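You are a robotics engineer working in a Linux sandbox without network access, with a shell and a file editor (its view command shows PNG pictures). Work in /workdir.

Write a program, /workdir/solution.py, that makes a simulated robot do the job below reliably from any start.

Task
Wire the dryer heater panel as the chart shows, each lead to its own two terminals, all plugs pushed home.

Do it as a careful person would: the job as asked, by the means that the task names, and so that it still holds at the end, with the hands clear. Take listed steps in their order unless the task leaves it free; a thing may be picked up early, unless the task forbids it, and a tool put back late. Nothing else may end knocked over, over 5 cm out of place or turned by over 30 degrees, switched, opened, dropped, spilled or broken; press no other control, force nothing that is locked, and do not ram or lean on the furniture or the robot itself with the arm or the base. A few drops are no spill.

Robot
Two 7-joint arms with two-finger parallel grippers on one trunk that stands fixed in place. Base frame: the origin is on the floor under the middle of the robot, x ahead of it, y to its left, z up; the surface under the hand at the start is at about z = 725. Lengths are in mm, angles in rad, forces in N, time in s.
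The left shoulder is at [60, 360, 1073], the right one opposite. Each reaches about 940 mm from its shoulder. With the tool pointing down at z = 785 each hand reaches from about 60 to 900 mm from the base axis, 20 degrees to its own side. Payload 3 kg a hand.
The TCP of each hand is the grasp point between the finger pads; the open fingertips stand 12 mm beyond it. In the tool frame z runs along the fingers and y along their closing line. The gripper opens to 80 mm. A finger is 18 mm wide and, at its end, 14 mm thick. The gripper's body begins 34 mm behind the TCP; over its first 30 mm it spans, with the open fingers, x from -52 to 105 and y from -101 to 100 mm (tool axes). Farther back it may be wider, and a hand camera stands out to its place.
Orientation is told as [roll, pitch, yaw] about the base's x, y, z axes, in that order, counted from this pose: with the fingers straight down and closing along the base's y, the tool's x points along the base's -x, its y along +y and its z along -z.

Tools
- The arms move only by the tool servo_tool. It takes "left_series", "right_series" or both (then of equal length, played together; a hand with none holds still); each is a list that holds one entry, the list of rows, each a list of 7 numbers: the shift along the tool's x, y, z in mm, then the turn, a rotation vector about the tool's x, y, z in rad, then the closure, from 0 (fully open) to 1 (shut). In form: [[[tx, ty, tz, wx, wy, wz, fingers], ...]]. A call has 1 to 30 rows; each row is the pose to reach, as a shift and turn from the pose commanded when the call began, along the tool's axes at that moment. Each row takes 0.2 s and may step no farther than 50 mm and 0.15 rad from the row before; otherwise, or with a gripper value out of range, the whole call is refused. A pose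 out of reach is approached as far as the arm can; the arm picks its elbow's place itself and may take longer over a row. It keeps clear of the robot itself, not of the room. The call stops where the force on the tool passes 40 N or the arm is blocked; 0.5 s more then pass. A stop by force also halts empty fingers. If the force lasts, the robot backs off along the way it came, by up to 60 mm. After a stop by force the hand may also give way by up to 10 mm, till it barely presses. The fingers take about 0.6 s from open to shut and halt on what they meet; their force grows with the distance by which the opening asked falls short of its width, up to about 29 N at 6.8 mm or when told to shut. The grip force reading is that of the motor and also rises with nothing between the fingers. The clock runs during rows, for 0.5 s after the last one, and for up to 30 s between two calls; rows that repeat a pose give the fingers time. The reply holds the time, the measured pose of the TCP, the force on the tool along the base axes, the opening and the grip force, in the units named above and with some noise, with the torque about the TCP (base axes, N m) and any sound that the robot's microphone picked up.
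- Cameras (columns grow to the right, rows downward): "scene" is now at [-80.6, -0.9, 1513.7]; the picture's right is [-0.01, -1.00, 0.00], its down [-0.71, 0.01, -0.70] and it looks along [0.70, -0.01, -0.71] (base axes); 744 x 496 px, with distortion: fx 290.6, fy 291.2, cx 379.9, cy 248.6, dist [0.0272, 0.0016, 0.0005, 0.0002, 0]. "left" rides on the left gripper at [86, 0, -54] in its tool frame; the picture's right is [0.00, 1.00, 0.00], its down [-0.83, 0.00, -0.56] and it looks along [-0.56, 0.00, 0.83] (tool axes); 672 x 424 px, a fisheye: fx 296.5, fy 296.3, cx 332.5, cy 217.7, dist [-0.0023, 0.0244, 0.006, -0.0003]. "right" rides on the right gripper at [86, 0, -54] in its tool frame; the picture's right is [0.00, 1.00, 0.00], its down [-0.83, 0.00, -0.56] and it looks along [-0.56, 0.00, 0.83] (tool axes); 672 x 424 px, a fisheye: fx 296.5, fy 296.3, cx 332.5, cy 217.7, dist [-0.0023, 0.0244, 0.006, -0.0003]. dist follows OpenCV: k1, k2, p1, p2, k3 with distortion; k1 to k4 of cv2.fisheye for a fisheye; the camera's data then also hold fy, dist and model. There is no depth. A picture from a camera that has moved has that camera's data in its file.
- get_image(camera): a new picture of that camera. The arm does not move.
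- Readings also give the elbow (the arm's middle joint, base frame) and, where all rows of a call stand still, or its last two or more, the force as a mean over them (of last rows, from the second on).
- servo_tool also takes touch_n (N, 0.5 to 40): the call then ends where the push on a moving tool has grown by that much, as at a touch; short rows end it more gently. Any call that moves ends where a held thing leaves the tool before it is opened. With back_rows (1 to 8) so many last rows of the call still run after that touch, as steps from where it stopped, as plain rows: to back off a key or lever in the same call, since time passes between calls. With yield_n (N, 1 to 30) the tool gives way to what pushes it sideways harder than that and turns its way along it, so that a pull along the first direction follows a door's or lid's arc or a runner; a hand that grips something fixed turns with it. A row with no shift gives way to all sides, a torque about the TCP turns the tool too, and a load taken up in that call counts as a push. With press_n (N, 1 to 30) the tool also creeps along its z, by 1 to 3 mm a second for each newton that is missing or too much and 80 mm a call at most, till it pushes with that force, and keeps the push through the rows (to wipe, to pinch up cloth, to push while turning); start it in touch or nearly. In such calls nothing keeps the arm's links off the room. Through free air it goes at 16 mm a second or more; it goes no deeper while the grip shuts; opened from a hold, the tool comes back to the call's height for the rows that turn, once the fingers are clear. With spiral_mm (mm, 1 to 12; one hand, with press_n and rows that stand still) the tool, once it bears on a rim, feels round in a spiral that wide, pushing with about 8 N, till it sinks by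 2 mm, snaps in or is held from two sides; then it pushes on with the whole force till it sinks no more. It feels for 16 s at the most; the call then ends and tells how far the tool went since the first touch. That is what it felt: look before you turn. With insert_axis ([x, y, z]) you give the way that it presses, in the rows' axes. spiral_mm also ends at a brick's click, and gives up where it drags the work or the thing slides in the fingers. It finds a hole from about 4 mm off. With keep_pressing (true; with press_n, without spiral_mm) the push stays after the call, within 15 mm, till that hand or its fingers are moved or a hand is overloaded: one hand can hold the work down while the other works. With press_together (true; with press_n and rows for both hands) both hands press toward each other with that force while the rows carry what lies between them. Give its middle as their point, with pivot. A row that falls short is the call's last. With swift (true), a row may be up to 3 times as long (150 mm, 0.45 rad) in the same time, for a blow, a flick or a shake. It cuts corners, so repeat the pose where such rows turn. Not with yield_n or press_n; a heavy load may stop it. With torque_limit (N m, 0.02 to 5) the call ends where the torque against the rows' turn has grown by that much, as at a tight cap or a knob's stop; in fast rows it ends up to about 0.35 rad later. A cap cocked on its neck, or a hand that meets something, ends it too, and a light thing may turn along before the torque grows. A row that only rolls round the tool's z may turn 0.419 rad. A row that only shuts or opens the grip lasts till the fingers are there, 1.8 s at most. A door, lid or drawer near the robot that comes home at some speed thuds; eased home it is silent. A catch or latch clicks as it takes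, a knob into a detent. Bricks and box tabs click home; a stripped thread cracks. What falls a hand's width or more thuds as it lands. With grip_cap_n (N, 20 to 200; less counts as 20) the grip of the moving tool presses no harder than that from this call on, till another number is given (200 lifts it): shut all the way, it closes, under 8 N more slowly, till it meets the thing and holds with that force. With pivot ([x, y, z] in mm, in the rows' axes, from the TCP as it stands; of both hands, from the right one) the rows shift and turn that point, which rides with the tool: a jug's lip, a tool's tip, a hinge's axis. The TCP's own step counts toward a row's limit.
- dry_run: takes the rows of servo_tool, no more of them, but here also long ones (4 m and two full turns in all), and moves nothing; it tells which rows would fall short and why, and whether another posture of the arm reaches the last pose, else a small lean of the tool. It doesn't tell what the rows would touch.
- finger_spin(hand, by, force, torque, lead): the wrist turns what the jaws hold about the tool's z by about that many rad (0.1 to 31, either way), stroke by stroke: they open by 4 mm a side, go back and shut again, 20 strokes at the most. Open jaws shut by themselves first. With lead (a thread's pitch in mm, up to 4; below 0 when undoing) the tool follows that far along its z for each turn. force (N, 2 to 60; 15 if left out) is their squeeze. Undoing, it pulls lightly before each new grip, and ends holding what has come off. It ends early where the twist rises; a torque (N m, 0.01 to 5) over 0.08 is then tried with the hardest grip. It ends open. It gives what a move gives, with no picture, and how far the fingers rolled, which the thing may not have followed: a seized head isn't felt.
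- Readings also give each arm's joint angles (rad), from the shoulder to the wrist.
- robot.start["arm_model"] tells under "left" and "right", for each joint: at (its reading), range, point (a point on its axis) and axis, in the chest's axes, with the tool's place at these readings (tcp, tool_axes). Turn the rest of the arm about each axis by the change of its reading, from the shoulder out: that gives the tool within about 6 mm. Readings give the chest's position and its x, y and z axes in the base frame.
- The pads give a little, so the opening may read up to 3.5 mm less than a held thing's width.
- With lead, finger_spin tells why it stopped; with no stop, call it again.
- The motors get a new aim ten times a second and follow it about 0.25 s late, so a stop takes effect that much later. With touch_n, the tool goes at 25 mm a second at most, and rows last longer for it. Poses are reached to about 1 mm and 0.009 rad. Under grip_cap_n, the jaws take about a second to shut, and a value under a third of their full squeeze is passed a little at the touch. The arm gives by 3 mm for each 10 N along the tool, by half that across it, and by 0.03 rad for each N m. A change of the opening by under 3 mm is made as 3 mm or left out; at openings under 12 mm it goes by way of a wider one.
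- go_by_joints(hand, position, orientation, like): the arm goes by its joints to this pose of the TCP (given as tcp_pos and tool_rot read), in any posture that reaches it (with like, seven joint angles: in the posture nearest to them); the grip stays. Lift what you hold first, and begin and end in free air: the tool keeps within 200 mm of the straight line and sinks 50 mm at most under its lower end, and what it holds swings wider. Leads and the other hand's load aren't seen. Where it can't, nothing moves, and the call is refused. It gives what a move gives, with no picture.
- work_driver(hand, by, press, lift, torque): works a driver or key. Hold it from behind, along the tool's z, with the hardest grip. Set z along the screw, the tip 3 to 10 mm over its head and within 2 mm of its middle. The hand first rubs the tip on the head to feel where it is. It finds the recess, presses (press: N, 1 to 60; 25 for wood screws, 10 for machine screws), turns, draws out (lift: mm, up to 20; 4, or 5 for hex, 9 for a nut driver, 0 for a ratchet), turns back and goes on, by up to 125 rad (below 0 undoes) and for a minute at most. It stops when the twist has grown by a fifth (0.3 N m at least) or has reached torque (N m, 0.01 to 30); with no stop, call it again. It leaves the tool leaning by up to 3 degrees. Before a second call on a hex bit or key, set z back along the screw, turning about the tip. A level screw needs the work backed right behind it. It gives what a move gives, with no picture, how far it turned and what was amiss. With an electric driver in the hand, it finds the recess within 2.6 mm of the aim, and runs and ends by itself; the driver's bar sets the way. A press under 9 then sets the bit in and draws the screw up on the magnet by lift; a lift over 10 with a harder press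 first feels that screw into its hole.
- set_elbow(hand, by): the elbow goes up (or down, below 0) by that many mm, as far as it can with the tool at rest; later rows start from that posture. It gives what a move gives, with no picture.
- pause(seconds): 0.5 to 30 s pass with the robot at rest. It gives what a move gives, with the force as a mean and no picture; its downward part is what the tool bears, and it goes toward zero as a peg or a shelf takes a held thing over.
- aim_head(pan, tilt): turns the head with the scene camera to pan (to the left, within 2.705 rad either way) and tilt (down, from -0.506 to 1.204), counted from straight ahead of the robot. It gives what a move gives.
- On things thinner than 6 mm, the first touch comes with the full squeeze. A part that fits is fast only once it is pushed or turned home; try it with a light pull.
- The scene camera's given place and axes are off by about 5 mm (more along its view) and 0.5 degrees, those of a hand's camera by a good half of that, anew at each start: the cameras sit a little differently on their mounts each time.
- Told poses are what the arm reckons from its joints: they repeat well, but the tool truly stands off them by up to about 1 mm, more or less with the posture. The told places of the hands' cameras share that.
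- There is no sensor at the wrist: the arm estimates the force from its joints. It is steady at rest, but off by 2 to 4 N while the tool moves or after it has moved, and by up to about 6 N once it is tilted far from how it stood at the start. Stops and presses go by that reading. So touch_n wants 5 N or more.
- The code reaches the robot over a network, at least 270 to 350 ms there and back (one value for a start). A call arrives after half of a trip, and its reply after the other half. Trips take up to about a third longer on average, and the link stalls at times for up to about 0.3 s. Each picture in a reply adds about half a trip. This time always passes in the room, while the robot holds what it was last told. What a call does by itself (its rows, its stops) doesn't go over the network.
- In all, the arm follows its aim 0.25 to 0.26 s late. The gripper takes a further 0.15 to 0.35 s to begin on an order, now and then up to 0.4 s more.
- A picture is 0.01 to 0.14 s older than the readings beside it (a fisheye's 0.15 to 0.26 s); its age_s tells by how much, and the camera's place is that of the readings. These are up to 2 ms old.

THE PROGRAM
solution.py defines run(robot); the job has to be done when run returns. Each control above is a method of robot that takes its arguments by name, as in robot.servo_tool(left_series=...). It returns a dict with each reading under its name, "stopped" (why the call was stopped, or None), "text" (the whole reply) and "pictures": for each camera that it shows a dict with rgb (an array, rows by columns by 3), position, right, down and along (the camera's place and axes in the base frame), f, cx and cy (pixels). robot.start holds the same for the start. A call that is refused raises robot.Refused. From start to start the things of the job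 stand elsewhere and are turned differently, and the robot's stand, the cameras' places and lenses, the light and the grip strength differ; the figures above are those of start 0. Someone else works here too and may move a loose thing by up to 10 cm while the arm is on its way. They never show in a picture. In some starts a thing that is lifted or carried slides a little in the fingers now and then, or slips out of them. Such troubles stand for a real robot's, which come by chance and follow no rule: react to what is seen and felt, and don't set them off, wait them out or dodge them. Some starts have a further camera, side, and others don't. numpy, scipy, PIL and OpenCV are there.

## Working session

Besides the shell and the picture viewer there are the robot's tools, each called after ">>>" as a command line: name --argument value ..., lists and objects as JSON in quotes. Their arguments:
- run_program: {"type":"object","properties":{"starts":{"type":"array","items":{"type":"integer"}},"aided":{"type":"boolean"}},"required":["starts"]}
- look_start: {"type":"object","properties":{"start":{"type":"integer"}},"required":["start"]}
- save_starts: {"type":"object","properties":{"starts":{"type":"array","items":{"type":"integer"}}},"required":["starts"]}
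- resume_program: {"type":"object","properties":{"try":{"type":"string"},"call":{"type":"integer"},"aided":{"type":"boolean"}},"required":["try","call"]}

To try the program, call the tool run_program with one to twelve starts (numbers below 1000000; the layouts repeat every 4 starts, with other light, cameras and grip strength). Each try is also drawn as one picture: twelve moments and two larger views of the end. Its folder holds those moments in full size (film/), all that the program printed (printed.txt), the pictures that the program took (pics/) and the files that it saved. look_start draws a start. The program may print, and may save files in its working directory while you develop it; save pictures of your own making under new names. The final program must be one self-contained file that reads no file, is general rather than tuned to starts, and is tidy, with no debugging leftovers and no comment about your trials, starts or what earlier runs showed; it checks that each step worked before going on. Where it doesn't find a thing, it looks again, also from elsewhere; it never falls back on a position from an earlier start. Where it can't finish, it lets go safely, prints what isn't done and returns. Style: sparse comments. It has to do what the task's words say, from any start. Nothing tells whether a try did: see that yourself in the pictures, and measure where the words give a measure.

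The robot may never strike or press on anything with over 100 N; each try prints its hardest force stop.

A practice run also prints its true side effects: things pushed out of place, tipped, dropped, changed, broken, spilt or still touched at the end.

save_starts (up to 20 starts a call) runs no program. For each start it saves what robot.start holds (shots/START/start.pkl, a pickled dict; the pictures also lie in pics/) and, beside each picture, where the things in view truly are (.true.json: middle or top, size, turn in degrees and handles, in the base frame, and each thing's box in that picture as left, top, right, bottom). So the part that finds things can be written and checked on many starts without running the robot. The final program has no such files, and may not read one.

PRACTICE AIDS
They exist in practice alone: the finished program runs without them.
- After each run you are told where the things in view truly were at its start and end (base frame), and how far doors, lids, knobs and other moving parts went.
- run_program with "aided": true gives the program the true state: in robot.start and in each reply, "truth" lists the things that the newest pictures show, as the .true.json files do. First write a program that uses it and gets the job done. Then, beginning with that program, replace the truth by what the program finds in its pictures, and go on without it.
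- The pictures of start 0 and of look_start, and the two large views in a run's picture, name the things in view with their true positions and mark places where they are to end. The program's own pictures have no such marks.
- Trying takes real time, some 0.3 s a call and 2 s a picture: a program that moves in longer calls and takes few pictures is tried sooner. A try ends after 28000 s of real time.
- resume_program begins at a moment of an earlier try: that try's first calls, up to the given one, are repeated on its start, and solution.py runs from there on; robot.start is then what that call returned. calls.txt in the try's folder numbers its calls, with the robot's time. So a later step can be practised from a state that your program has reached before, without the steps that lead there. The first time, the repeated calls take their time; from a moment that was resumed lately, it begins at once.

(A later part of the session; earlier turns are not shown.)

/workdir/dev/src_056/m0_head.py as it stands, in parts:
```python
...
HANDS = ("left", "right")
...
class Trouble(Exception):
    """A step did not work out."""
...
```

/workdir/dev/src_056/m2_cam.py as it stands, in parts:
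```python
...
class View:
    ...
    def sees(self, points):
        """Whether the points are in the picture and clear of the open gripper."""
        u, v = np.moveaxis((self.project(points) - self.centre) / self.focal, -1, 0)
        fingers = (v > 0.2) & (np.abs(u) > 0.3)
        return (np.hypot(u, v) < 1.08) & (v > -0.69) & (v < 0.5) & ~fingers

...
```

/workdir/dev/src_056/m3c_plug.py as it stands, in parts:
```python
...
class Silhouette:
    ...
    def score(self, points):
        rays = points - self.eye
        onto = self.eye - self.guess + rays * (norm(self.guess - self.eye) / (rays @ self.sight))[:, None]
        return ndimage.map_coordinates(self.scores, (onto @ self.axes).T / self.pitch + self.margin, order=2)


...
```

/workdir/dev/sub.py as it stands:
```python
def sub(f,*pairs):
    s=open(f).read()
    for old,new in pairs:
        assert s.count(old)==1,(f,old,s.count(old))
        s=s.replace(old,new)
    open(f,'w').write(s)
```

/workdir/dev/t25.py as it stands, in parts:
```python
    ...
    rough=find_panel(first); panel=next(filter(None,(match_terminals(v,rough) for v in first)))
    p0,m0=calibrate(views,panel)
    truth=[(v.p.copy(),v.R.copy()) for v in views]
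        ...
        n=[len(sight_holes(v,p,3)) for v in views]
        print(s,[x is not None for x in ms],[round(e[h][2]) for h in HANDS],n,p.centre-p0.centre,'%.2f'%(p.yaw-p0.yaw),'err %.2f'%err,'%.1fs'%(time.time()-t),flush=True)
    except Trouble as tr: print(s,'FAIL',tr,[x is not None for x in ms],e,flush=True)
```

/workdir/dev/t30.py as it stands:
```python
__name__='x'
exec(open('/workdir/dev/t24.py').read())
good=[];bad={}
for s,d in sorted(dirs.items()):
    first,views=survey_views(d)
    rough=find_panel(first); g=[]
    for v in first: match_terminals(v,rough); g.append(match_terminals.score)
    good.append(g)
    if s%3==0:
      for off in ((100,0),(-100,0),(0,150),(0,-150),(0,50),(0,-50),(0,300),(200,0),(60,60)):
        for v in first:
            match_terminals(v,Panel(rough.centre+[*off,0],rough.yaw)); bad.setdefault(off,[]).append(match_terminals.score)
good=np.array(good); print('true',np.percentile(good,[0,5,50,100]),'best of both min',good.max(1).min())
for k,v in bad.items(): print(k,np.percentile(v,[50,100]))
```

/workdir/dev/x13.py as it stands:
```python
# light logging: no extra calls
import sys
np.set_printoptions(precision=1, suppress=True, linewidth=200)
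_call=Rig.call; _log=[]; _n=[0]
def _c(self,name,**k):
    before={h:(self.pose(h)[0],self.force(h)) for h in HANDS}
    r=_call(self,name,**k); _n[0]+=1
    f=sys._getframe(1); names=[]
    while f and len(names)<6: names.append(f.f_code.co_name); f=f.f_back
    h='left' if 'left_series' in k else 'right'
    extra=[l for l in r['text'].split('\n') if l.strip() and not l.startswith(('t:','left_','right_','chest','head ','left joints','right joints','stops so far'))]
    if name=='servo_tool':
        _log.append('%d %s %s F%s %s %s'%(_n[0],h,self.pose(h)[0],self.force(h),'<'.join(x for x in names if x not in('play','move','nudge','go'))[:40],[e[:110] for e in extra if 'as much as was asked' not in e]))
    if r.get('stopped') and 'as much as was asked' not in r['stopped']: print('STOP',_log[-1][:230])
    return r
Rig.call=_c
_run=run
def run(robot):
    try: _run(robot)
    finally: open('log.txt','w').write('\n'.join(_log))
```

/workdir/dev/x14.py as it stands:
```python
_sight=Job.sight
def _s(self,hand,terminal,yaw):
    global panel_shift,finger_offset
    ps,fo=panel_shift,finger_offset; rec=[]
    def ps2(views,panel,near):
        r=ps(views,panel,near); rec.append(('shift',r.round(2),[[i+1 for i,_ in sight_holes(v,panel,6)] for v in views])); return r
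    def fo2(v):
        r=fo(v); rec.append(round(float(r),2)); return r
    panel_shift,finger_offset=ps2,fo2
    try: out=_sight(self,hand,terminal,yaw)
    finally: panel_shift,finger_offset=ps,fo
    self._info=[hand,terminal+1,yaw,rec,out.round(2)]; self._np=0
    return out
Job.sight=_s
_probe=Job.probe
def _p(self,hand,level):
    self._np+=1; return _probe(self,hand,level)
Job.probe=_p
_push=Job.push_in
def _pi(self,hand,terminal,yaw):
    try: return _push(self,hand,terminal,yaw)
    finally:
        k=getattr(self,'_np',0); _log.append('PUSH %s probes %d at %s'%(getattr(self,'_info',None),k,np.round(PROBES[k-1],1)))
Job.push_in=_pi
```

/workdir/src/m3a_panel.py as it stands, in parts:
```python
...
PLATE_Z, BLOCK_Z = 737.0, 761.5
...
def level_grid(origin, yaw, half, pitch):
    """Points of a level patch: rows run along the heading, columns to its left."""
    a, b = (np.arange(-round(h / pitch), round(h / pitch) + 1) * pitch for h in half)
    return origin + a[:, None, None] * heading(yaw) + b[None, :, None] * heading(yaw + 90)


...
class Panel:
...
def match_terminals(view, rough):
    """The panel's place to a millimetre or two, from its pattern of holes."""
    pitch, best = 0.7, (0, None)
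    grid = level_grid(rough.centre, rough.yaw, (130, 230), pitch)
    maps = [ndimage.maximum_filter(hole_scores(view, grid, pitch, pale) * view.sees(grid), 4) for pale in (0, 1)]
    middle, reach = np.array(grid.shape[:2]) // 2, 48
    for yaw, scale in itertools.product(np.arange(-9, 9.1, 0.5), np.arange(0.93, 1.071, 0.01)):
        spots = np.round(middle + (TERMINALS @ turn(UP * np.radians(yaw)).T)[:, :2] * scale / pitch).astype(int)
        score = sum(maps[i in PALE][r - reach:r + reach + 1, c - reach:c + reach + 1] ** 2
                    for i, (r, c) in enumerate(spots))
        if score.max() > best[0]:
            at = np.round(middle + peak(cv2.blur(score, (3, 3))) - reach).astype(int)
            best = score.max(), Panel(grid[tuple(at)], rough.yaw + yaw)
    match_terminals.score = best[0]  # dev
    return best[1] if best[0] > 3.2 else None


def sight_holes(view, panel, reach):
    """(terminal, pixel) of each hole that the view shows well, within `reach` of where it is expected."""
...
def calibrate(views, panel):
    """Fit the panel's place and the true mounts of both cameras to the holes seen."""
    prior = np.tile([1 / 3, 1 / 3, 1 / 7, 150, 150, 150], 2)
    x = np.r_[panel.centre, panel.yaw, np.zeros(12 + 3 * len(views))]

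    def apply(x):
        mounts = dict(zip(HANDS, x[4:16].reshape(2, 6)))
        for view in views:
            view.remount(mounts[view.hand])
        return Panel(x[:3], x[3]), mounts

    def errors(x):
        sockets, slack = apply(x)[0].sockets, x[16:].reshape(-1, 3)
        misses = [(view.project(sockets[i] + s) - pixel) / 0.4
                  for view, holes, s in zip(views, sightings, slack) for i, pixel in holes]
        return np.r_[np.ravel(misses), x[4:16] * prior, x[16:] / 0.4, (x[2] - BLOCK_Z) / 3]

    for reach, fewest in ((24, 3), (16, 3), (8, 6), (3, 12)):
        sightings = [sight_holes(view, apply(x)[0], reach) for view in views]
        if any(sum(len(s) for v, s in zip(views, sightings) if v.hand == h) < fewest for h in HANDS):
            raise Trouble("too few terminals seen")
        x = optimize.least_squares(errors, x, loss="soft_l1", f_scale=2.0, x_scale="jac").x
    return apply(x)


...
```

```bash
cd /workdir; python3 - <<'EOF'
exec(open('dev/sub.py').read())
sub('src/m3a_panel.py',
('''    """The panel's place to a millimetre or two, from its pattern of holes."""
    pitch, best = 0.7, (0, None)
    grid = level_grid(rough.centre, rough.yaw, (130, 230), pitch)
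''','''    """The panel's place as this view has it, from its whole pattern of holes; None if that is not seen."""
    pitch, best = 0.7, (6, None)
    grid = level_grid(np.r_[rough.centre[:2], BLOCK_Z], rough.yaw, (130, 230), pitch)
'''),
('''            best = score.max(), Panel(grid[tuple(at)], rough.yaw + yaw)
    match_terminals.score = best[0]  # dev
    return best[1] if best[0] > 3.2 else None
''','''            best = score.max(), Panel(view.p + (grid[tuple(at)] - view.p) / scale, rough.yaw + yaw)
    return best[1]
'''),
('''    for reach, fewest in ((24, 3), (16, 3), (8, 6), (3, 12)):
        sightings = [sight_holes(view, apply(x)[0], reach) for view in views]
        if any(sum(len(s) for v, s in zip(views, sightings) if v.hand == h) < fewest for h in HANDS):
            raise Trouble("too few terminals seen")
        x = optimize.least_squares(errors, x, loss="soft_l1", f_scale=2.0, x_scale="jac").x
    return apply(x)
''','''    expected = [match_terminals(view, panel) for view in views]
    for reach, fewest in ((5, 6), (8, 6), (3, 12)):
        sightings = [sight_holes(view, place, reach) if place else [] for view, place in zip(views, expected)]
        if any(sum(len(s) for v, s in zip(views, sightings) if v.hand == h) < fewest for h in HANDS):
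            raise Trouble("too few terminals seen")
        x = optimize.least_squares(errors, x, loss="soft_l1", f_scale=2.0, x_scale="jac").x
        expected = [apply(x)[0]] * len(views)
    return apply(x)
'''))
EOF
sed -i 's/^    p0,m0=calibrate(views,panel)/    p0,m0=calibrate(views,panel); ok=sum(match_terminals(v,p0) is not None for v in views)/; s/print(s,\[x is not None for x in ms\],\[round/print(s,ok,[x is not None for x in ms],[round/' dev/t25.py
export OMP_NUM_THREADS=1; python3 dev/t25.py 0 3.5 > dev/o0.txt 2>&1 & python3 dev/t25.py 1 3.5 > dev/o1.txt 2>&1; wait; cut -c1-130 dev/o0.txt dev/o1.txt
```

```text
46 7 [True, True] [-12, -17] [10, 5, 11, 8, 10, 4, 11] [-0.02  0.01 -0.04] 0.07 err 0.35 3.9s
48 7 [True, True] [17, -15] [10, 5, 11, 8, 10, 5, 11] [0.02 0.05 0.09] -0.11 err 0.29 4.0s
50 7 [True, True] [-15, 13] [10, 5, 11, 8, 10, 4, 11] [-0.07  0.03 -0.2 ] -0.05 err 0.29 4.2s
52 7 [True, True] [-15, -12] [10, 5, 11, 8, 10, 4, 11] [0.05 0.09 0.31] 0.05 err 0.56 4.5s
54 7 [True, True] [12, -13] [10, 5, 11, 8, 10, 5, 11] [ 0.01 -0.05  0.07] 0.05 err 0.23 4.4s
56 FAIL no panel [False, False] {'left': array([-1.63,  9.98, 13.66, -0.03,  0.  ,  0.01]), 'right': array([ 6.32, -3.89, 14.44,  
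58 7 [True, True] [14, 17] [10, 5, 11, 8, 10, 4, 11] [ 0.04 -0.05 -0.03] 0.24 err 0.74 3.9s
60 7 [True, True] [-17, 14] [10, 4, 11, 8, 10, 5, 11] [-0.04  0.08 -0.21] -0.21 err 0.64 3.8s
200 7 [True, True] [17, -12] [10, 5, 11, 8, 10, 5, 11] [-0.08  0.03 -0.37] 0.14 err 0.53 4.0s
202 7 [True, True] [14, -17] [10, 4, 11, 8, 10, 5, 11] [-0.01 -0.04  0.12] -0.03 err 0.36 4.0s
204 7 [True, True] [-13, 15] [10, 5, 11, 8, 10, 5, 11] [0.05 0.04 0.14] 0.10 err 0.37 4.4s
206 7 [True, True] [16, -15] [10, 5, 11, 8, 10, 4, 11] [ 0.12 -0.02  0.36] -0.08 err 0.44 4.1s
208 7 [True, True] [-14, -13] [10, 5, 11, 8, 10, 4, 11] [-0.13  0.06 -0.38] -0.16 err 0.62 4.4s
210 7 [True, True] [13, -16] [10, 5, 11, 8, 10, 4, 11] [-0.02 -0.05  0.17] 0.02 err 0.35 4.0s
212 7 [True, True] [14, -15] [10, 5, 11, 8, 10, 4, 11] [-0.09  0.05 -0.2 ] -0.10 err 0.54 3.8s
214 7 [True, True] [15, 15] [10, 5, 11, 8, 10, 4, 11] [-0.05  0.02 -0.25] -0.03 err 0.24 4.0s
216 7 [True, True] [12, 17] [10, 4, 11, 8, 10, 5, 11] [-0.1   0.03 -0.47] 0.14 err 0.58 3.9s
218 7 [True, True] [12, -16] [10, 4, 11, 8, 10, 4, 11] [-0.06  0.01 -0.14] -0.14 err 0.68 3.9s
300 7 [True, True] [13, 15] [10, 5, 11, 8, 10, 4, 11] [0.15 0.02 0.33] -0.07 err 0.45 3.8s
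302 7 [True, True] [16, 16] [10, 5, 11, 8, 10, 5, 11] [-0.07  0.06 -0.35] -0.08 err 0.36 3.7s
304 7 [True, True] [15, -12] [10, 5, 11, 8, 10, 5, 11] [ 0.01 -0.02  0.07] -0.16 err 0.53 3.9s
306 7 [True, True] [-17, 16] [10, 4, 11, 8, 10, 5, 11] [ 0.03  0.01 -0.09] 0.11 err 0.33 3.9s
308 7 [True, True] [14, -16] [10, 5, 11, 8, 10, 5, 11] [ 0.14 -0.14  0.21] 0.22 err 0.77 3.6s
310 7 [True, True] [16, 14] [10, 5, 11, 8, 10, 5, 11] [-0.06  0.04 -0.43] 0.19 err 0.65 3.5s
47 7 [True, True] [-17, -12] [10, 4, 11, 8, 10, 5, 11] [ 0.13 -0.03  0.46] 0.24 err 0.71 3.8s
49 FAIL too few terminals seen [True, True] {'left': array([ -1.03,  -3.04, -12.32,  -0.  ,  -0.01,  -0.  ]), 'right': array([  0.
51 FAIL too few terminals seen [True, True] {'left': array([-1.1 , -2.66, 17.15, -0.  ,  0.03, -0.01]), 'right': array([ -2.38,  1
53 7 [True, True] [15, 12] [10, 5, 11, 8, 10, 4, 11] [0.04 0.05 0.04] -0.03 err 0.26 4.3s
55 7 [True, True] [-12, -12] [10, 5, 11, 8, 10, 4, 11] [ 0.01 -0.11  0.14] 0.19 err 0.71 4.0s
57 7 [True, True] [16, 15] [10, 4, 11, 8, 10, 5, 11] [-0.04  0.06 -0.37] -0.04 err 0.45 4.4s
59 7 [True, True] [-13, 13] [10, 5, 11, 8, 10, 5, 11] [ 0.05 -0.    0.21] 0.02 err 0.17 4.1s
63 7 [True, True] [13, -15] [10, 4, 11, 8, 10, 5, 11] [ 0.  -0.  -0.1] -0.01 err 0.28 3.7s
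201 7 [True, True] [13, 16] [10, 5, 11, 8, 10, 4, 11] [0.11 0.01 0.22] 0.07 err 0.42 4.3s
203 FAIL too few terminals seen [True, True] {'left': array([-4.5 ,  2.96, 14.94,  0.02, -0.02, -0.03]), 'right': array([  3.89,  
205 7 [True, True] [-16, 14] [10, 5, 11, 8, 10, 4, 11] [-0.13 -0.04 -0.42] -0.11 err 0.66 4.0s
207 7 [True, True] [-13, 13] [10, 5, 11, 8, 10, 5, 11] [ 0.07 -0.06  0.22] -0.03 err 0.18 3.7s
209 7 [True, True] [17, -17] [10, 5, 11, 8, 10, 5, 11] [0.07 0.08 0.01] 0.17 err 0.76 3.8s
211 7 [True, True] [14, -16] [10, 5, 11, 8, 10, 5, 11] [-0.05  0.   -0.26] 0.26 err 0.81 3.8s
213 7 [True, True] [-13, 16] [10, 5, 11, 8, 10, 4, 11] [-0.12  0.05 -0.55] 0.01 err 0.45 4.2s
215 FAIL too few terminals seen [True, True] {'left': array([-17.08,   0.26, -14.8 ,   0.  ,   0.01,  -0.01]), 'right': array([ 11
217 FAIL too few terminals seen [True, True] {'left': array([ -7.97,  11.76, -16.02,   0.01,  -0.01,  -0.  ]), 'right': array([-3.
219 7 [True, True] [13, 14] [10, 4, 11, 8, 10, 5, 11] [ 0.02 -0.03 -0.14] 0.03 err 0.26 3.7s
301 7 [True, True] [-12, 13] [10, 5, 11, 6, 10, 5, 11] [-0.09  0.02 -0.4 ] 0.03 err 0.41 3.8s
303 7 [True, True] [-14, -13] [10, 5, 11, 8, 10, 4, 11] [-0.09 -0.01 -0.11] -0.11 err 0.48 4.0s
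305 7 [True, True] [12, 14] [10, 4, 11, 8, 10, 5, 11] [-0.   -0.02 -0.2 ] -0.03 err 0.39 3.8s
307 7 [True, True] [12, -16] [10, 5, 11, 8, 10, 5, 11] [-0.02  0.02 -0.18] 0.02 err 0.29 3.6s
309 7 [True, True] [12, -12] [10, 5, 11, 8, 10, 5, 11] [ 0.08 -0.    0.31] 0.10 err 0.35 3.8s
311 7 [True, True] [-15, -15] [10, 4, 11, 8, 10, 5, 11] [0.13 0.02 0.55] -0.01 err 0.33 3.5s
```

```bash
cd /workdir; python3 - <<'EOF'
exec(open('dev/sub.py').read())
sub('src/m3a_panel.py',
('view.sees(grid), 4) for pale','view.sees(grid), 7) for pale'),
('''    return best[1]


def sight_holes''','''    match_terminals.score = best[0]  # dev
    return best[1]


def sight_holes'''))
s=open('dev/t30.py').read().replace("good=[];bad={}","exec(open('src/m3a_panel.py').read().replace('0.7, (6, None)','0.7, (0, None)'))\ngood=[];bad={}")
open('dev/t30.py','w').write(s)
EOF
export OMP_NUM_THREADS=1; python3 dev/t30.py > dev/o0.txt 2>&1 & python3 dev/t25.py 1 3.5 > dev/o1.txt 2>&1; wait; cat dev/o0.txt; grep -c err dev/o1.txt; grep FAIL dev/o1.txt | cut -c1-80; grep -o 'err [0-9.]*' dev/o1.txt | sort -k2 -n | tail -2
```

```text
true [7.44 7.95 8.8  9.64] best of both min 8.105027
(100, 0) [4.37 5.11]
(-100, 0) [5.25 5.78]
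(0, 150) [3.4  3.67]
(0, -150) [3.08 3.67]
(0, 50) [4.7  5.17]
(0, -50) [4.78 5.39]
(0, 300) [3.27 4.19]
(200, 0) [1.86 2.63]
(60, 60) [2.49 3.09]
23
203 FAIL too few terminals seen [True, True] {'left': array([-4.5 ,  2.96, 14.94
err 0.81
err 1.25
```

```bash
cd /workdir; sed -i 's/0.7, (6, None)/0.7, (6.5, None)/; s/peak(cv2.blur(score, (3, 3))) - reach/peak(cv2.blur(score, (5, 5))) - reach/' src/m3a_panel.py
export OMP_NUM_THREADS=1; python3 dev/t25.py 0 2.5 > dev/o0.txt 2>&1 & python3 dev/t25.py 1 2.5 > dev/o1.txt 2>&1; wait; cat dev/o0.txt dev/o1.txt > dev/o2.txt; grep -c err dev/o2.txt; grep FAIL dev/o2.txt | cut -c1-80; grep -c False dev/o2.txt; grep -o 'err [0-9.]*' dev/o2.txt | sort -k2 -n | tail -2; ./build.sh dev/x13.py dev/x14.py
```

```text
48
0
err 0.73
err 1.06
1480 solution.py
```

>>> run_program --starts '[400,401,402,403,404,405,406,407,408,409,410,411]'

```text
start 400: the program ran to its end; ended at 1684 s after 835 calls; force stops 0; side effects: none; picture: runs/058_start400/film.png
truly, at the start (base frame, mm): red lead middle [766.0, -243.0, 728.0]; red plug middle [640.0, -283.0, 730.0], turned -173.0 degrees; red plug middle [883.0, -176.0, 730.0], turned -150.0 degrees; orange lead middle [742.0, 393.0, 728.0]; orange plug middle [609.0, 413.0, 730.0], turned 178.0 degrees; orange plug middle [875.0, 375.0, 730.0], turned 164.0 degrees; yellow lead middle [787.0, 302.0, 728.0]; yellow plug middle [652.0, 296.0, 730.0], turned -171.0 degrees; yellow plug middle [921.0, 310.0, 730.0], turned 176.0 degrees; blue lead middle [693.0, 272.0, 728.0]; blue plug middle [559.0, 267.0, 730.0], turned -170.0 degrees; blue plug middle [828.0, 278.0, 730.0], turned 177.0 degrees; purple lead middle [790.0, -241.0, 729.0]; purple plug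 middle [658.0, -212.0, 730.0], turned 160.0 degrees; purple plug middle [923.0, -261.0, 730.0], turned -174.0 degrees; white lead middle [792.0, -363.0, 728.0]
truly, at the end (base frame, mm): red lead middle [708.0, 89.0, 791.0]; red plug middle [690.0, 161.0, 772.0], turned 57.0 degrees; red plug middle [691.0, 49.0, 773.0], turned 153.0 degrees; orange lead middle [756.0, -28.0, 825.0]; orange plug middle [691.0, 11.0, 773.0], turned 26.0 degrees; orange plug middle [790.0, -101.0, 772.0], turned -69.0 degrees; yellow lead middle [747.0, -112.0, 829.0]; yellow plug middle [690.0, -139.0, 772.0], turned 29.0 degrees; yellow plug middle [790.0, -139.0, 772.0], turned -88.0 degrees; blue lead middle [743.0, -47.0, 826.0]; blue plug middle [690.0, -101.0, 772.0], turned -67.0 degrees; blue plug middle [790.0, 11.0, 772.0], turned -97.0 degrees; purple lead middle [790.0, 98.0, 841.0]; purple plug middle [790.0, 49.0, 772.0], turned 76.0 degrees; purple plug middle [790.0, 160.0, 773.0], turned 62.0 degrees; white lead middle [745.0, 177.0, 832.0]
All leads are plugged in as the chart shows.

start 401: the program ran to its end; ended at 1670 s after 823 calls; force stops 0; side effects: none; picture: runs/058_start401/film.png
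truly, at the start (base frame, mm): red lead middle [771.0, -229.0, 729.0]; red plug middle [646.0, -280.0, 730.0], turned -166.0 degrees; red plug middle [895.0, -177.0, 730.0], turned -156.0 degrees; orange lead middle [770.0, 429.0, 728.0]; orange plug middle [636.0, 444.0, 730.0], turned -180.0 degrees; orange plug middle [904.0, 416.0, 730.0], turned 167.0 degrees; yellow lead middle [689.0, 289.0, 728.0]; yellow plug middle [554.0, 296.0, 730.0], turned -177.0 degrees; yellow plug middle [823.0, 283.0, 730.0], turned 170.0 degrees; blue lead middle [754.0, 327.0, 728.0]; blue plug middle [619.0, 333.0, 730.0], turned -175.0 degrees; blue plug middle [889.0, 323.0, 730.0], turned 172.0 degrees; purple lead middle [765.0, -235.0, 728.0]; purple plug middle [632.0, -218.0, 730.0], turned -171.0 degrees; purple plug middle [898.0, -251.0, 730.0], turned 172.0 degrees; white lead middle [678.0, -359.0, 728.0]
truly, at the end (base frame, mm): red lead middle [706.0, 88.0, 792.0]; red plug middle [690.0, 161.0, 772.0], turned 58.0 degrees; red plug middle [690.0, 49.0, 772.0], turned 155.0 degrees; orange lead middle [751.0, -28.0, 822.0]; orange plug middle [690.0, 11.0, 772.0], turned 32.0 degrees; orange plug middle [790.0, -101.0, 772.0], turned -72.0 degrees; yellow lead middle [749.0, -108.0, 821.0]; yellow plug middle [690.0, -139.0, 772.0], turned 15.0 degrees; yellow plug middle [790.0, -139.0, 772.0], turned -90.0 degrees; blue lead middle [740.0, -34.0, 821.0]; blue plug middle [690.0, -101.0, 772.0], turned -52.0 degrees; blue plug middle [790.0, 11.0, 773.0], turned -100.0 degrees; purple lead middle [788.0, 99.0, 841.0]; purple plug middle [790.0, 49.0, 772.0], turned 80.0 degrees; purple plug middle [790.0, 161.0, 772.0], turned 63.0 degrees; white lead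 middle [747.0, 176.0, 831.0]
All leads are plugged in as the chart shows.

start 402: the program ran to its end; ended at 1684 s after 840 calls; force stops 1, the hardest at 40 N; side effects: none; picture: runs/058_start402/film.png
truly, at the start (base frame, mm): red lead middle [756.0, -323.0, 729.0]; red plug middle [631.0, -273.0, 730.0], turned 160.0 degrees; red plug middle [883.0, -367.0, 730.0], turned 164.0 degrees; orange lead middle [797.0, 425.0, 728.0]; orange plug middle [662.0, 429.0, 730.0], turned -175.0 degrees; orange plug middle [932.0, 421.0, 730.0], turned 171.0 degrees; yellow lead middle [703.0, 267.0, 728.0]; yellow plug middle [570.0, 246.0, 730.0], turned -165.0 degrees; yellow plug middle [836.0, 288.0, 730.0], turned -178.0 degrees; blue lead middle [772.0, 308.0, 728.0]; blue plug middle [638.0, 325.0, 730.0], turned -180.0 degrees; blue plug middle [906.0, 292.0, 730.0], turned 167.0 degrees; purple lead middle [679.0, -211.0, 728.0]; purple plug middle [548.0, -180.0, 730.0], turned 173.0 degrees; purple plug middle [811.0, -241.0, 730.0], turned 160.0 degrees; white lead middle [773.0, -304.0, 728.0]
truly, at the end (base frame, mm): red lead middle [710.0, 89.0, 796.0]; red plug middle [691.0, 161.0, 773.0], turned 57.0 degrees; red plug middle [690.0, 49.0, 772.0], turned 165.0 degrees; orange lead middle [755.0, -29.0, 825.0]; orange plug middle [690.0, 11.0, 772.0], turned 20.0 degrees; orange plug middle [790.0, -101.0, 772.0], turned -70.0 degrees; yellow lead middle [744.0, -108.0, 823.0]; yellow plug middle [690.0, -139.0, 772.0], turned 22.0 degrees; yellow plug middle [790.0, -139.0, 772.0], turned -89.0 degrees; blue lead middle [741.0, -41.0, 826.0]; blue plug middle [690.0, -101.0, 772.0], turned -51.0 degrees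; blue plug middle [790.0, 11.0, 772.0], turned -100.0 degrees; purple lead middle [790.0, 97.0, 841.0]; purple plug middle [790.0, 49.0, 772.0], turned 75.0 degrees; purple plug middle [790.0, 161.0, 772.0], turned 63.0 degrees; white lead middle [750.0, 173.0, 828.0]
STOP 405 right [684.6 197.5 782. ] F[2.3 0.7 1.8] press<push_in<_pi ['heard: snap', 'stopped in row 2 (right hand): the force on the tool passed its limit at 40 N (the readings are from after the']
All leads are plugged in as the chart shows.

start 403: the program ran to its end; ended at 1621 s after 810 calls; force stops 0; side effects: none; picture: runs/058_start403/film.png
truly, at the start (base frame, mm): red lead middle [679.0, -274.0, 728.0]; red plug middle [545.0, -266.0, 730.0], turned -177.0 degrees; red plug middle [814.0, -281.0, 730.0], turned 172.0 degrees; orange lead middle [766.0, 412.0, 728.0]; orange plug middle [635.0, 443.0, 730.0], turned 173.0 degrees; orange plug middle [898.0, 383.0, 730.0], turned 160.0 degrees; yellow lead middle [751.0, 272.0, 728.0]; yellow plug middle [619.0, 303.0, 730.0], turned 173.0 degrees; yellow plug middle [882.0, 242.0, 730.0], turned 159.0 degrees; blue lead middle [695.0, 376.0, 728.0]; blue plug middle [572.0, 431.0, 730.0], turned 164.0 degrees; blue plug middle [819.0, 323.0, 730.0], turned 151.0 degrees; purple lead middle [736.0, -226.0, 728.0]; purple plug middle [601.0, -219.0, 730.0], turned -176.0 degrees; purple plug middle [870.0, -231.0, 730.0], turned 170.0 degrees; white lead middle [707.0, -358.0, 728.0]
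truly, at the end (base frame, mm): red lead middle [703.0, 87.0, 792.0]; red plug middle [690.0, 161.0, 772.0], turned 36.0 degrees; red plug middle [690.0, 49.0, 772.0], turned 153.0 degrees; orange lead middle [749.0, -28.0, 824.0]; orange plug middle [689.0, 11.0, 772.0], turned 27.0 degrees; orange plug middle [790.0, -101.0, 772.0], turned -71.0 degrees; yellow lead middle [742.0, -109.0, 823.0]; yellow plug middle [689.0, -140.0, 773.0], turned 24.0 degrees; yellow plug middle [790.0, -139.0, 772.0], turned -90.0 degrees; blue lead middle [741.0, -35.0, 822.0]; blue plug middle [690.0, -101.0, 772.0], turned -44.0 degrees; blue plug middle [790.0, 11.0, 772.0], turned -106.0 degrees; purple lead middle [794.0, 99.0, 841.0]; purple plug middle [790.0, 49.0, 772.0], turned 77.0 degrees; purple plug middle [790.0, 161.0, 772.0], turned 74.0 degrees; white lead middle [745.0, 175.0, 833.0]
All leads are plugged in as the chart shows.

start 404: the program ran to its end; ended at 1696 s after 816 calls; force stops 0; side effects: none; picture: runs/058_start404/film.png
truly, at the start (base frame, mm): red lead middle [766.0, -244.0, 728.0]; red plug middle [640.0, -283.0, 730.0], turned -173.0 degrees; red plug middle [882.0, -177.0, 730.0], turned -150.0 degrees; orange lead middle [742.0, 393.0, 728.0]; orange plug middle [609.0, 413.0, 730.0], turned 178.0 degrees; orange plug middle [875.0, 374.0, 730.0], turned 164.0 degrees; yellow lead middle [787.0, 302.0, 728.0]; yellow plug middle [652.0, 296.0, 730.0], turned -171.0 degrees; yellow plug middle [921.0, 309.0, 730.0], turned 176.0 degrees; blue lead middle [694.0, 272.0, 728.0]; blue plug middle [559.0, 267.0, 730.0], turned -170.0 degrees; blue plug middle [828.0, 278.0, 730.0], turned 177.0 degrees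; purple lead middle [790.0, -241.0, 729.0]; purple plug middle [658.0, -212.0, 730.0], turned 160.0 degrees; purple plug middle [923.0, -261.0, 730.0], turned -174.0 degrees; white lead middle [792.0, -363.0, 728.0]
truly, at the end (base frame, mm): red lead middle [708.0, 87.0, 792.0]; red plug middle [690.0, 161.0, 772.0], turned 57.0 degrees; red plug middle [691.0, 49.0, 773.0], turned 153.0 degrees; orange lead middle [755.0, -29.0, 825.0]; orange plug middle [691.0, 11.0, 772.0], turned 30.0 degrees; orange plug middle [790.0, -102.0, 772.0], turned -69.0 degrees; yellow lead middle [743.0, -108.0, 823.0]; yellow plug middle [690.0, -139.0, 772.0], turned 31.0 degrees; yellow plug middle [790.0, -139.0, 772.0], turned -90.0 degrees; blue lead middle [742.0, -39.0, 827.0]; blue plug middle [690.0, -101.0, 772.0], turned -44.0 degrees; blue plug middle [790.0, 11.0, 772.0], turned -101.0 degrees; purple lead middle [789.0, 98.0, 841.0]; purple plug middle [790.0, 49.0, 772.0], turned 77.0 degrees; purple plug middle [790.0, 161.0, 772.0], turned 63.0 degrees; white lead middle [745.0, 175.0, 829.0]
All leads are plugged in as the chart shows.

start 405: the program ran to its end; ended at 1688 s after 822 calls; force stops 0; side effects: none; picture: runs/058_start405/film.png
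truly, at the start (base frame, mm): red lead middle [771.0, -229.0, 729.0]; red plug middle [646.0, -280.0, 730.0], turned -166.0 degrees; red plug middle [895.0, -177.0, 730.0], turned -156.0 degrees; orange lead middle [770.0, 429.0, 728.0]; orange plug middle [636.0, 444.0, 730.0], turned -180.0 degrees; orange plug middle [904.0, 416.0, 730.0], turned 167.0 degrees; yellow lead middle [689.0, 289.0, 728.0]; yellow plug middle [554.0, 296.0, 730.0], turned -177.0 degrees; yellow plug middle [823.0, 283.0, 730.0], turned 170.0 degrees; blue lead middle [754.0, 327.0, 728.0]; blue plug middle [619.0, 333.0, 730.0], turned -175.0 degrees; blue plug middle [889.0, 323.0, 730.0], turned 172.0 degrees; purple lead middle [765.0, -235.0, 728.0]; purple plug middle [632.0, -218.0, 730.0], turned -171.0 degrees; purple plug middle [898.0, -251.0, 730.0], turned 172.0 degrees; white lead middle [678.0, -359.0, 728.0]
truly, at the end (base frame, mm): red lead middle [705.0, 86.0, 794.0]; red plug middle [690.0, 161.0, 772.0], turned 39.0 degrees; red plug middle [691.0, 49.0, 773.0], turned 153.0 degrees; orange lead middle [750.0, -31.0, 826.0]; orange plug middle [690.0, 11.0, 772.0], turned 26.0 degrees; orange plug middle [790.0, -102.0, 773.0], turned -67.0 degrees; yellow lead middle [743.0, -111.0, 827.0]; yellow plug middle [690.0, -139.0, 772.0], turned 27.0 degrees; yellow plug middle [790.0, -139.0, 772.0], turned -89.0 degrees; blue lead middle [746.0, -63.0, 824.0]; blue plug middle [690.0, -101.0, 772.0], turned -42.0 degrees; blue plug middle [790.0, 11.0, 772.0], turned -101.0 degrees; purple lead middle [784.0, 91.0, 839.0]; purple plug middle [790.0, 49.0, 772.0], turned 76.0 degrees; purple plug middle [790.0, 160.0, 773.0], turned 72.0 degrees; white lead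 middle [750.0, 173.0, 828.0]
All leads are plugged in as the chart shows.

start 406: the program ran to its end; ended at 1626 s after 812 calls; force stops 1, the hardest at 40 N; side effects: none; picture: runs/058_start406/film.png
truly, at the start (base frame, mm): red lead middle [756.0, -323.0, 729.0]; red plug middle [631.0, -273.0, 730.0], turned 160.0 degrees; red plug middle [883.0, -367.0, 730.0], turned 164.0 degrees; orange lead middle [797.0, 425.0, 728.0]; orange plug middle [662.0, 429.0, 730.0], turned -175.0 degrees; orange plug middle [932.0, 421.0, 730.0], turned 171.0 degrees; yellow lead middle [703.0, 267.0, 728.0]; yellow plug middle [570.0, 246.0, 730.0], turned -165.0 degrees; yellow plug middle [836.0, 288.0, 730.0], turned -178.0 degrees; blue lead middle [772.0, 308.0, 728.0]; blue plug middle [638.0, 325.0, 730.0], turned -180.0 degrees; blue plug middle [906.0, 292.0, 730.0], turned 167.0 degrees; purple lead middle [679.0, -211.0, 728.0]; purple plug middle [548.0, -180.0, 730.0], turned 173.0 degrees; purple plug middle [811.0, -241.0, 730.0], turned 160.0 degrees; white lead middle [773.0, -304.0, 728.0]
truly, at the end (base frame, mm): red lead middle [705.0, 89.0, 791.0]; red plug middle [690.0, 161.0, 772.0], turned 39.0 degrees; red plug middle [690.0, 49.0, 772.0], turned 166.0 degrees; orange lead middle [753.0, -29.0, 826.0]; orange plug middle [690.0, 11.0, 772.0], turned 32.0 degrees; orange plug middle [790.0, -101.0, 772.0], turned -71.0 degrees; yellow lead middle [747.0, -107.0, 820.0]; yellow plug middle [690.0, -139.0, 772.0], turned 24.0 degrees; yellow plug middle [790.0, -139.0, 772.0], turned -89.0 degrees; blue lead middle [741.0, -44.0, 829.0]; blue plug middle [690.0, -101.0, 772.0], turned -41.0 degrees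; blue plug middle [790.0, 11.0, 772.0], turned -102.0 degrees; purple lead middle [791.0, 97.0, 841.0]; purple plug middle [790.0, 49.0, 772.0], turned 69.0 degrees; purple plug middle [790.0, 160.0, 773.0], turned 63.0 degrees; white lead middle [750.0, 172.0, 828.0]
STOP 113 right [788.7  44.  782.6] F[-0.5  0.   2.9] press<push_in<_pi ['heard: snap', 'stopped in row 2 (right hand): the force on the tool passed its limit at 40 N (the readings are from after the']
All leads are plugged in as the chart shows.

start 407: the program ran to its end; ended at 1650 s after 819 calls; force stops 1, the hardest at 40 N; side effects: none; picture: runs/058_start407/film.png
truly, at the start (base frame, mm): red lead middle [679.0, -275.0, 728.0]; red plug middle [545.0, -266.0, 730.0], turned -177.0 degrees; red plug middle [814.0, -281.0, 730.0], turned 172.0 degrees; orange lead middle [766.0, 412.0, 728.0]; orange plug middle [635.0, 443.0, 730.0], turned 173.0 degrees; orange plug middle [898.0, 383.0, 730.0], turned 160.0 degrees; yellow lead middle [751.0, 272.0, 728.0]; yellow plug middle [620.0, 303.0, 730.0], turned 173.0 degrees; yellow plug middle [882.0, 241.0, 730.0], turned 159.0 degrees; blue lead middle [695.0, 376.0, 728.0]; blue plug middle [572.0, 431.0, 730.0], turned 164.0 degrees; blue plug middle [819.0, 323.0, 730.0], turned 151.0 degrees; purple lead middle [735.0, -226.0, 728.0]; purple plug middle [601.0, -219.0, 730.0], turned -176.0 degrees; purple plug middle [870.0, -232.0, 730.0], turned 170.0 degrees; white lead middle [707.0, -358.0, 728.0]
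truly, at the end (base frame, mm): red lead middle [700.0, 86.0, 791.0]; red plug middle [690.0, 160.0, 772.0], turned 33.0 degrees; red plug middle [690.0, 49.0, 772.0], turned 151.0 degrees; orange lead middle [748.0, -30.0, 825.0]; orange plug middle [689.0, 11.0, 772.0], turned 28.0 degrees; orange plug middle [790.0, -102.0, 772.0], turned -65.0 degrees; yellow lead middle [742.0, -111.0, 826.0]; yellow plug middle [689.0, -139.0, 772.0], turned 14.0 degrees; yellow plug middle [790.0, -139.0, 772.0], turned -90.0 degrees; blue lead middle [742.0, -44.0, 824.0]; blue plug middle [690.0, -101.0, 772.0], turned -70.0 degrees; blue plug middle [790.0, 11.0, 772.0], turned -101.0 degrees; purple lead middle [794.0, 97.0, 840.0]; purple plug middle [790.0, 49.0, 772.0], turned 67.0 degrees; purple plug middle [790.0, 161.0, 772.0], turned 75.0 degrees; white lead middle [747.0, 175.0, 832.0]
STOP 110 right [788.9  43.5 782.7] F[ 2.4 -1.2  3. ] press<push_in<_pi ['heard: snap', 'stopped in row 2 (right hand): the force on the tool passed its limit at 40 N (the readings are from after the']
All leads are plugged in as the chart shows.

start 408: the program ran to its end; ended at 1830 s after 904 calls; force stops 0; side effects: none; picture: runs/058_start408/film.png
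truly, at the start (base frame, mm): red lead middle [766.0, -244.0, 728.0]; red plug middle [640.0, -283.0, 730.0], turned -173.0 degrees; red plug middle [882.0, -177.0, 730.0], turned -150.0 degrees; orange lead middle [742.0, 393.0, 728.0]; orange plug middle [609.0, 413.0, 730.0], turned 178.0 degrees; orange plug middle [875.0, 374.0, 730.0], turned 164.0 degrees; yellow lead middle [787.0, 302.0, 728.0]; yellow plug middle [652.0, 296.0, 730.0], turned -171.0 degrees; yellow plug middle [921.0, 309.0, 730.0], turned 176.0 degrees; blue lead middle [694.0, 272.0, 728.0]; blue plug middle [559.0, 267.0, 730.0], turned -170.0 degrees; blue plug middle [828.0, 278.0, 730.0], turned 177.0 degrees; purple lead middle [790.0, -241.0, 729.0]; purple plug middle [658.0, -212.0, 730.0], turned 160.0 degrees; purple plug middle [923.0, -261.0, 730.0], turned -174.0 degrees; white lead middle [792.0, -363.0, 728.0]
truly, at the end (base frame, mm): red lead middle [704.0, 89.0, 791.0]; red plug middle [690.0, 161.0, 772.0], turned 36.0 degrees; red plug middle [690.0, 49.0, 772.0], turned 168.0 degrees; orange lead middle [750.0, -28.0, 824.0]; orange plug middle [690.0, 11.0, 772.0], turned 24.0 degrees; orange plug middle [790.0, -101.0, 772.0], turned -66.0 degrees; yellow lead middle [744.0, -110.0, 825.0]; yellow plug middle [690.0, -139.0, 772.0], turned 18.0 degrees; yellow plug middle [790.0, -139.0, 772.0], turned -92.0 degrees; blue lead middle [742.0, -34.0, 823.0]; blue plug middle [790.0, 10.0, 773.0], turned 110.0 degrees; blue plug middle [690.0, -101.0, 772.0], turned 112.0 degrees; purple lead middle [789.0, 98.0, 841.0]; purple plug middle [790.0, 49.0, 772.0], turned 80.0 degrees; purple plug middle [790.0, 161.0, 772.0], turned 63.0 degrees; white lead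 middle [749.0, 173.0, 829.0]
STOP 254 left [539.1  48.5 802. ] F[0.5 1.5 0.5] reach_for<take<advance ['stopped in row 8 (left hand): the arm was blocked (arm near the other arm); the commanded pose is now the meas']
Setback: the left hand was stopped: stopped in row 8 (left hand): the arm was blocked (arm near the other arm); the commanded pose is now the measured one
All leads are plugged in as the chart shows.

start 409: the program ran to its end; ended at 1618 s after 820 calls; force stops 0; side effects: none; picture: runs/058_start409/film.png
truly, at the start (base frame, mm): red lead middle [771.0, -229.0, 729.0]; red plug middle [646.0, -280.0, 730.0], turned -166.0 degrees; red plug middle [895.0, -177.0, 730.0], turned -156.0 degrees; orange lead middle [770.0, 429.0, 728.0]; orange plug middle [636.0, 444.0, 730.0], turned -180.0 degrees; orange plug middle [904.0, 416.0, 730.0], turned 167.0 degrees; yellow lead middle [689.0, 289.0, 728.0]; yellow plug middle [554.0, 296.0, 730.0], turned -177.0 degrees; yellow plug middle [823.0, 283.0, 730.0], turned 170.0 degrees; blue lead middle [754.0, 327.0, 728.0]; blue plug middle [619.0, 333.0, 730.0], turned -175.0 degrees; blue plug middle [889.0, 323.0, 730.0], turned 172.0 degrees; purple lead middle [765.0, -235.0, 728.0]; purple plug middle [632.0, -218.0, 730.0], turned -171.0 degrees; purple plug middle [898.0, -251.0, 730.0], turned 172.0 degrees; white lead middle [678.0, -359.0, 728.0]
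truly, at the end (base frame, mm): red lead middle [706.0, 91.0, 790.0]; red plug middle [690.0, 161.0, 772.0], turned 48.0 degrees; red plug middle [691.0, 49.0, 772.0], turned 168.0 degrees; orange lead middle [749.0, -31.0, 825.0]; orange plug middle [690.0, 11.0, 772.0], turned 34.0 degrees; orange plug middle [790.0, -102.0, 773.0], turned -72.0 degrees; yellow lead middle [744.0, -110.0, 823.0]; yellow plug middle [690.0, -139.0, 772.0], turned 0.0 degrees; yellow plug middle [790.0, -139.0, 772.0], turned -83.0 degrees; blue lead middle [742.0, -40.0, 826.0]; blue plug middle [690.0, -101.0, 772.0], turned -44.0 degrees; blue plug middle [790.0, 11.0, 772.0], turned -104.0 degrees; purple lead middle [794.0, 97.0, 841.0]; purple plug middle [790.0, 49.0, 772.0], turned 73.0 degrees; purple plug middle [790.0, 161.0, 772.0], turned 79.0 degrees; white lead middle [745.0, 175.0, 830.0]
All leads are plugged in as the chart shows.

start 410: the program ran to its end; ended at 1637 s after 820 calls; force stops 1, the hardest at 40 N; side effects: none; picture: runs/058_start410/film.png
truly, at the start (base frame, mm): red lead middle [756.0, -323.0, 729.0]; red plug middle [631.0, -273.0, 730.0], turned 160.0 degrees; red plug middle [883.0, -367.0, 730.0], turned 164.0 degrees; orange lead middle [797.0, 425.0, 728.0]; orange plug middle [662.0, 429.0, 730.0], turned -175.0 degrees; orange plug middle [932.0, 421.0, 730.0], turned 171.0 degrees; yellow lead middle [703.0, 267.0, 728.0]; yellow plug middle [570.0, 246.0, 730.0], turned -165.0 degrees; yellow plug middle [836.0, 289.0, 730.0], turned -178.0 degrees; blue lead middle [772.0, 308.0, 728.0]; blue plug middle [638.0, 325.0, 730.0], turned -180.0 degrees; blue plug middle [906.0, 292.0, 730.0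], turned 167.0 degrees; purple lead middle [679.0, -211.0, 728.0]; purple plug middle [548.0, -180.0, 730.0], turned 173.0 degrees; purple plug middle [811.0, -241.0, 730.0], turned 160.0 degrees; white lead middle [773.0, -304.0, 728.0]
truly, at the end (base frame, mm): red lead middle [702.0, 87.0, 791.0]; red plug middle [690.0, 161.0, 772.0], turned 41.0 degrees; red plug middle [690.0, 49.0, 772.0], turned 149.0 degrees; orange lead middle [752.0, -27.0, 824.0]; orange plug middle [691.0, 11.0, 772.0], turned 29.0 degrees; orange plug middle [790.0, -101.0, 772.0], turned -68.0 degrees; yellow lead middle [747.0, -110.0, 828.0]; yellow plug middle [690.0, -139.0, 772.0], turned 19.0 degrees; yellow plug middle [790.0, -139.0, 772.0], turned -87.0 degrees; blue lead middle [748.0, -65.0, 820.0]; blue plug middle [690.0, -101.0, 772.0], turned -42.0 degrees; blue plug middle [790.0, 11.0, 773.0], turned -107.0 degrees; purple lead middle [781.0, 91.0, 838.0]; purple plug middle [790.0, 49.0, 772.0], turned 91.0 degrees; purple plug middle [790.0, 160.0, 773.0], turned 62.0 degrees; white lead middle [747.0, 177.0, 831.0]
STOP 544 left [683.7  50.  782.5] F[-1.3  0.6  2.5] press<push_in<_pi ['heard: snap', 'stopped in row 2 (left hand): the force on the tool passed its limit at 40 N (the readings are from after the ']
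All leads are plugged in as the chart shows.

start 411: the program ran to its end; ended at 1594 s after 807 calls; force stops 0; side effects: none; picture: runs/058_start411/film.png
truly, at the start (base frame, mm): red lead middle [679.0, -275.0, 728.0]; red plug middle [545.0, -266.0, 730.0], turned -177.0 degrees; red plug middle [814.0, -281.0, 730.0], turned 172.0 degrees; orange lead middle [766.0, 412.0, 728.0]; orange plug middle [635.0, 443.0, 730.0], turned 173.0 degrees; orange plug middle [898.0, 383.0, 730.0], turned 160.0 degrees; yellow lead middle [751.0, 272.0, 728.0]; yellow plug middle [620.0, 303.0, 730.0], turned 173.0 degrees; yellow plug middle [882.0, 241.0, 730.0], turned 159.0 degrees; blue lead middle [695.0, 376.0, 728.0]; blue plug middle [572.0, 431.0, 730.0], turned 164.0 degrees; blue plug middle [819.0, 323.0, 730.0], turned 151.0 degrees; purple lead middle [735.0, -226.0, 728.0]; purple plug middle [601.0, -219.0, 730.0], turned -176.0 degrees; purple plug middle [870.0, -232.0, 730.0], turned 170.0 degrees; white lead middle [707.0, -358.0, 728.0]
truly, at the end (base frame, mm): red lead middle [704.0, 89.0, 792.0]; red plug middle [690.0, 161.0, 772.0], turned 60.0 degrees; red plug middle [690.0, 49.0, 772.0], turned 150.0 degrees; orange lead middle [750.0, -27.0, 827.0]; orange plug middle [691.0, 11.0, 773.0], turned 59.0 degrees; orange plug middle [790.0, -101.0, 772.0], turned -78.0 degrees; yellow lead middle [743.0, -110.0, 824.0]; yellow plug middle [690.0, -139.0, 772.0], turned 1.0 degrees; yellow plug middle [790.0, -139.0, 772.0], turned -84.0 degrees; blue lead middle [741.0, -41.0, 828.0]; blue plug middle [690.0, -101.0, 772.0], turned -38.0 degrees; blue plug middle [790.0, 11.0, 772.0], turned -101.0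 degrees; purple lead middle [789.0, 99.0, 842.0]; purple plug middle [790.0, 49.0, 772.0], turned 99.0 degrees; purple plug middle [790.0, 161.0, 772.0], turned 61.0 degrees; white lead middle [743.0, 179.0, 836.0]
All leads are plugged in as the chart shows.
```

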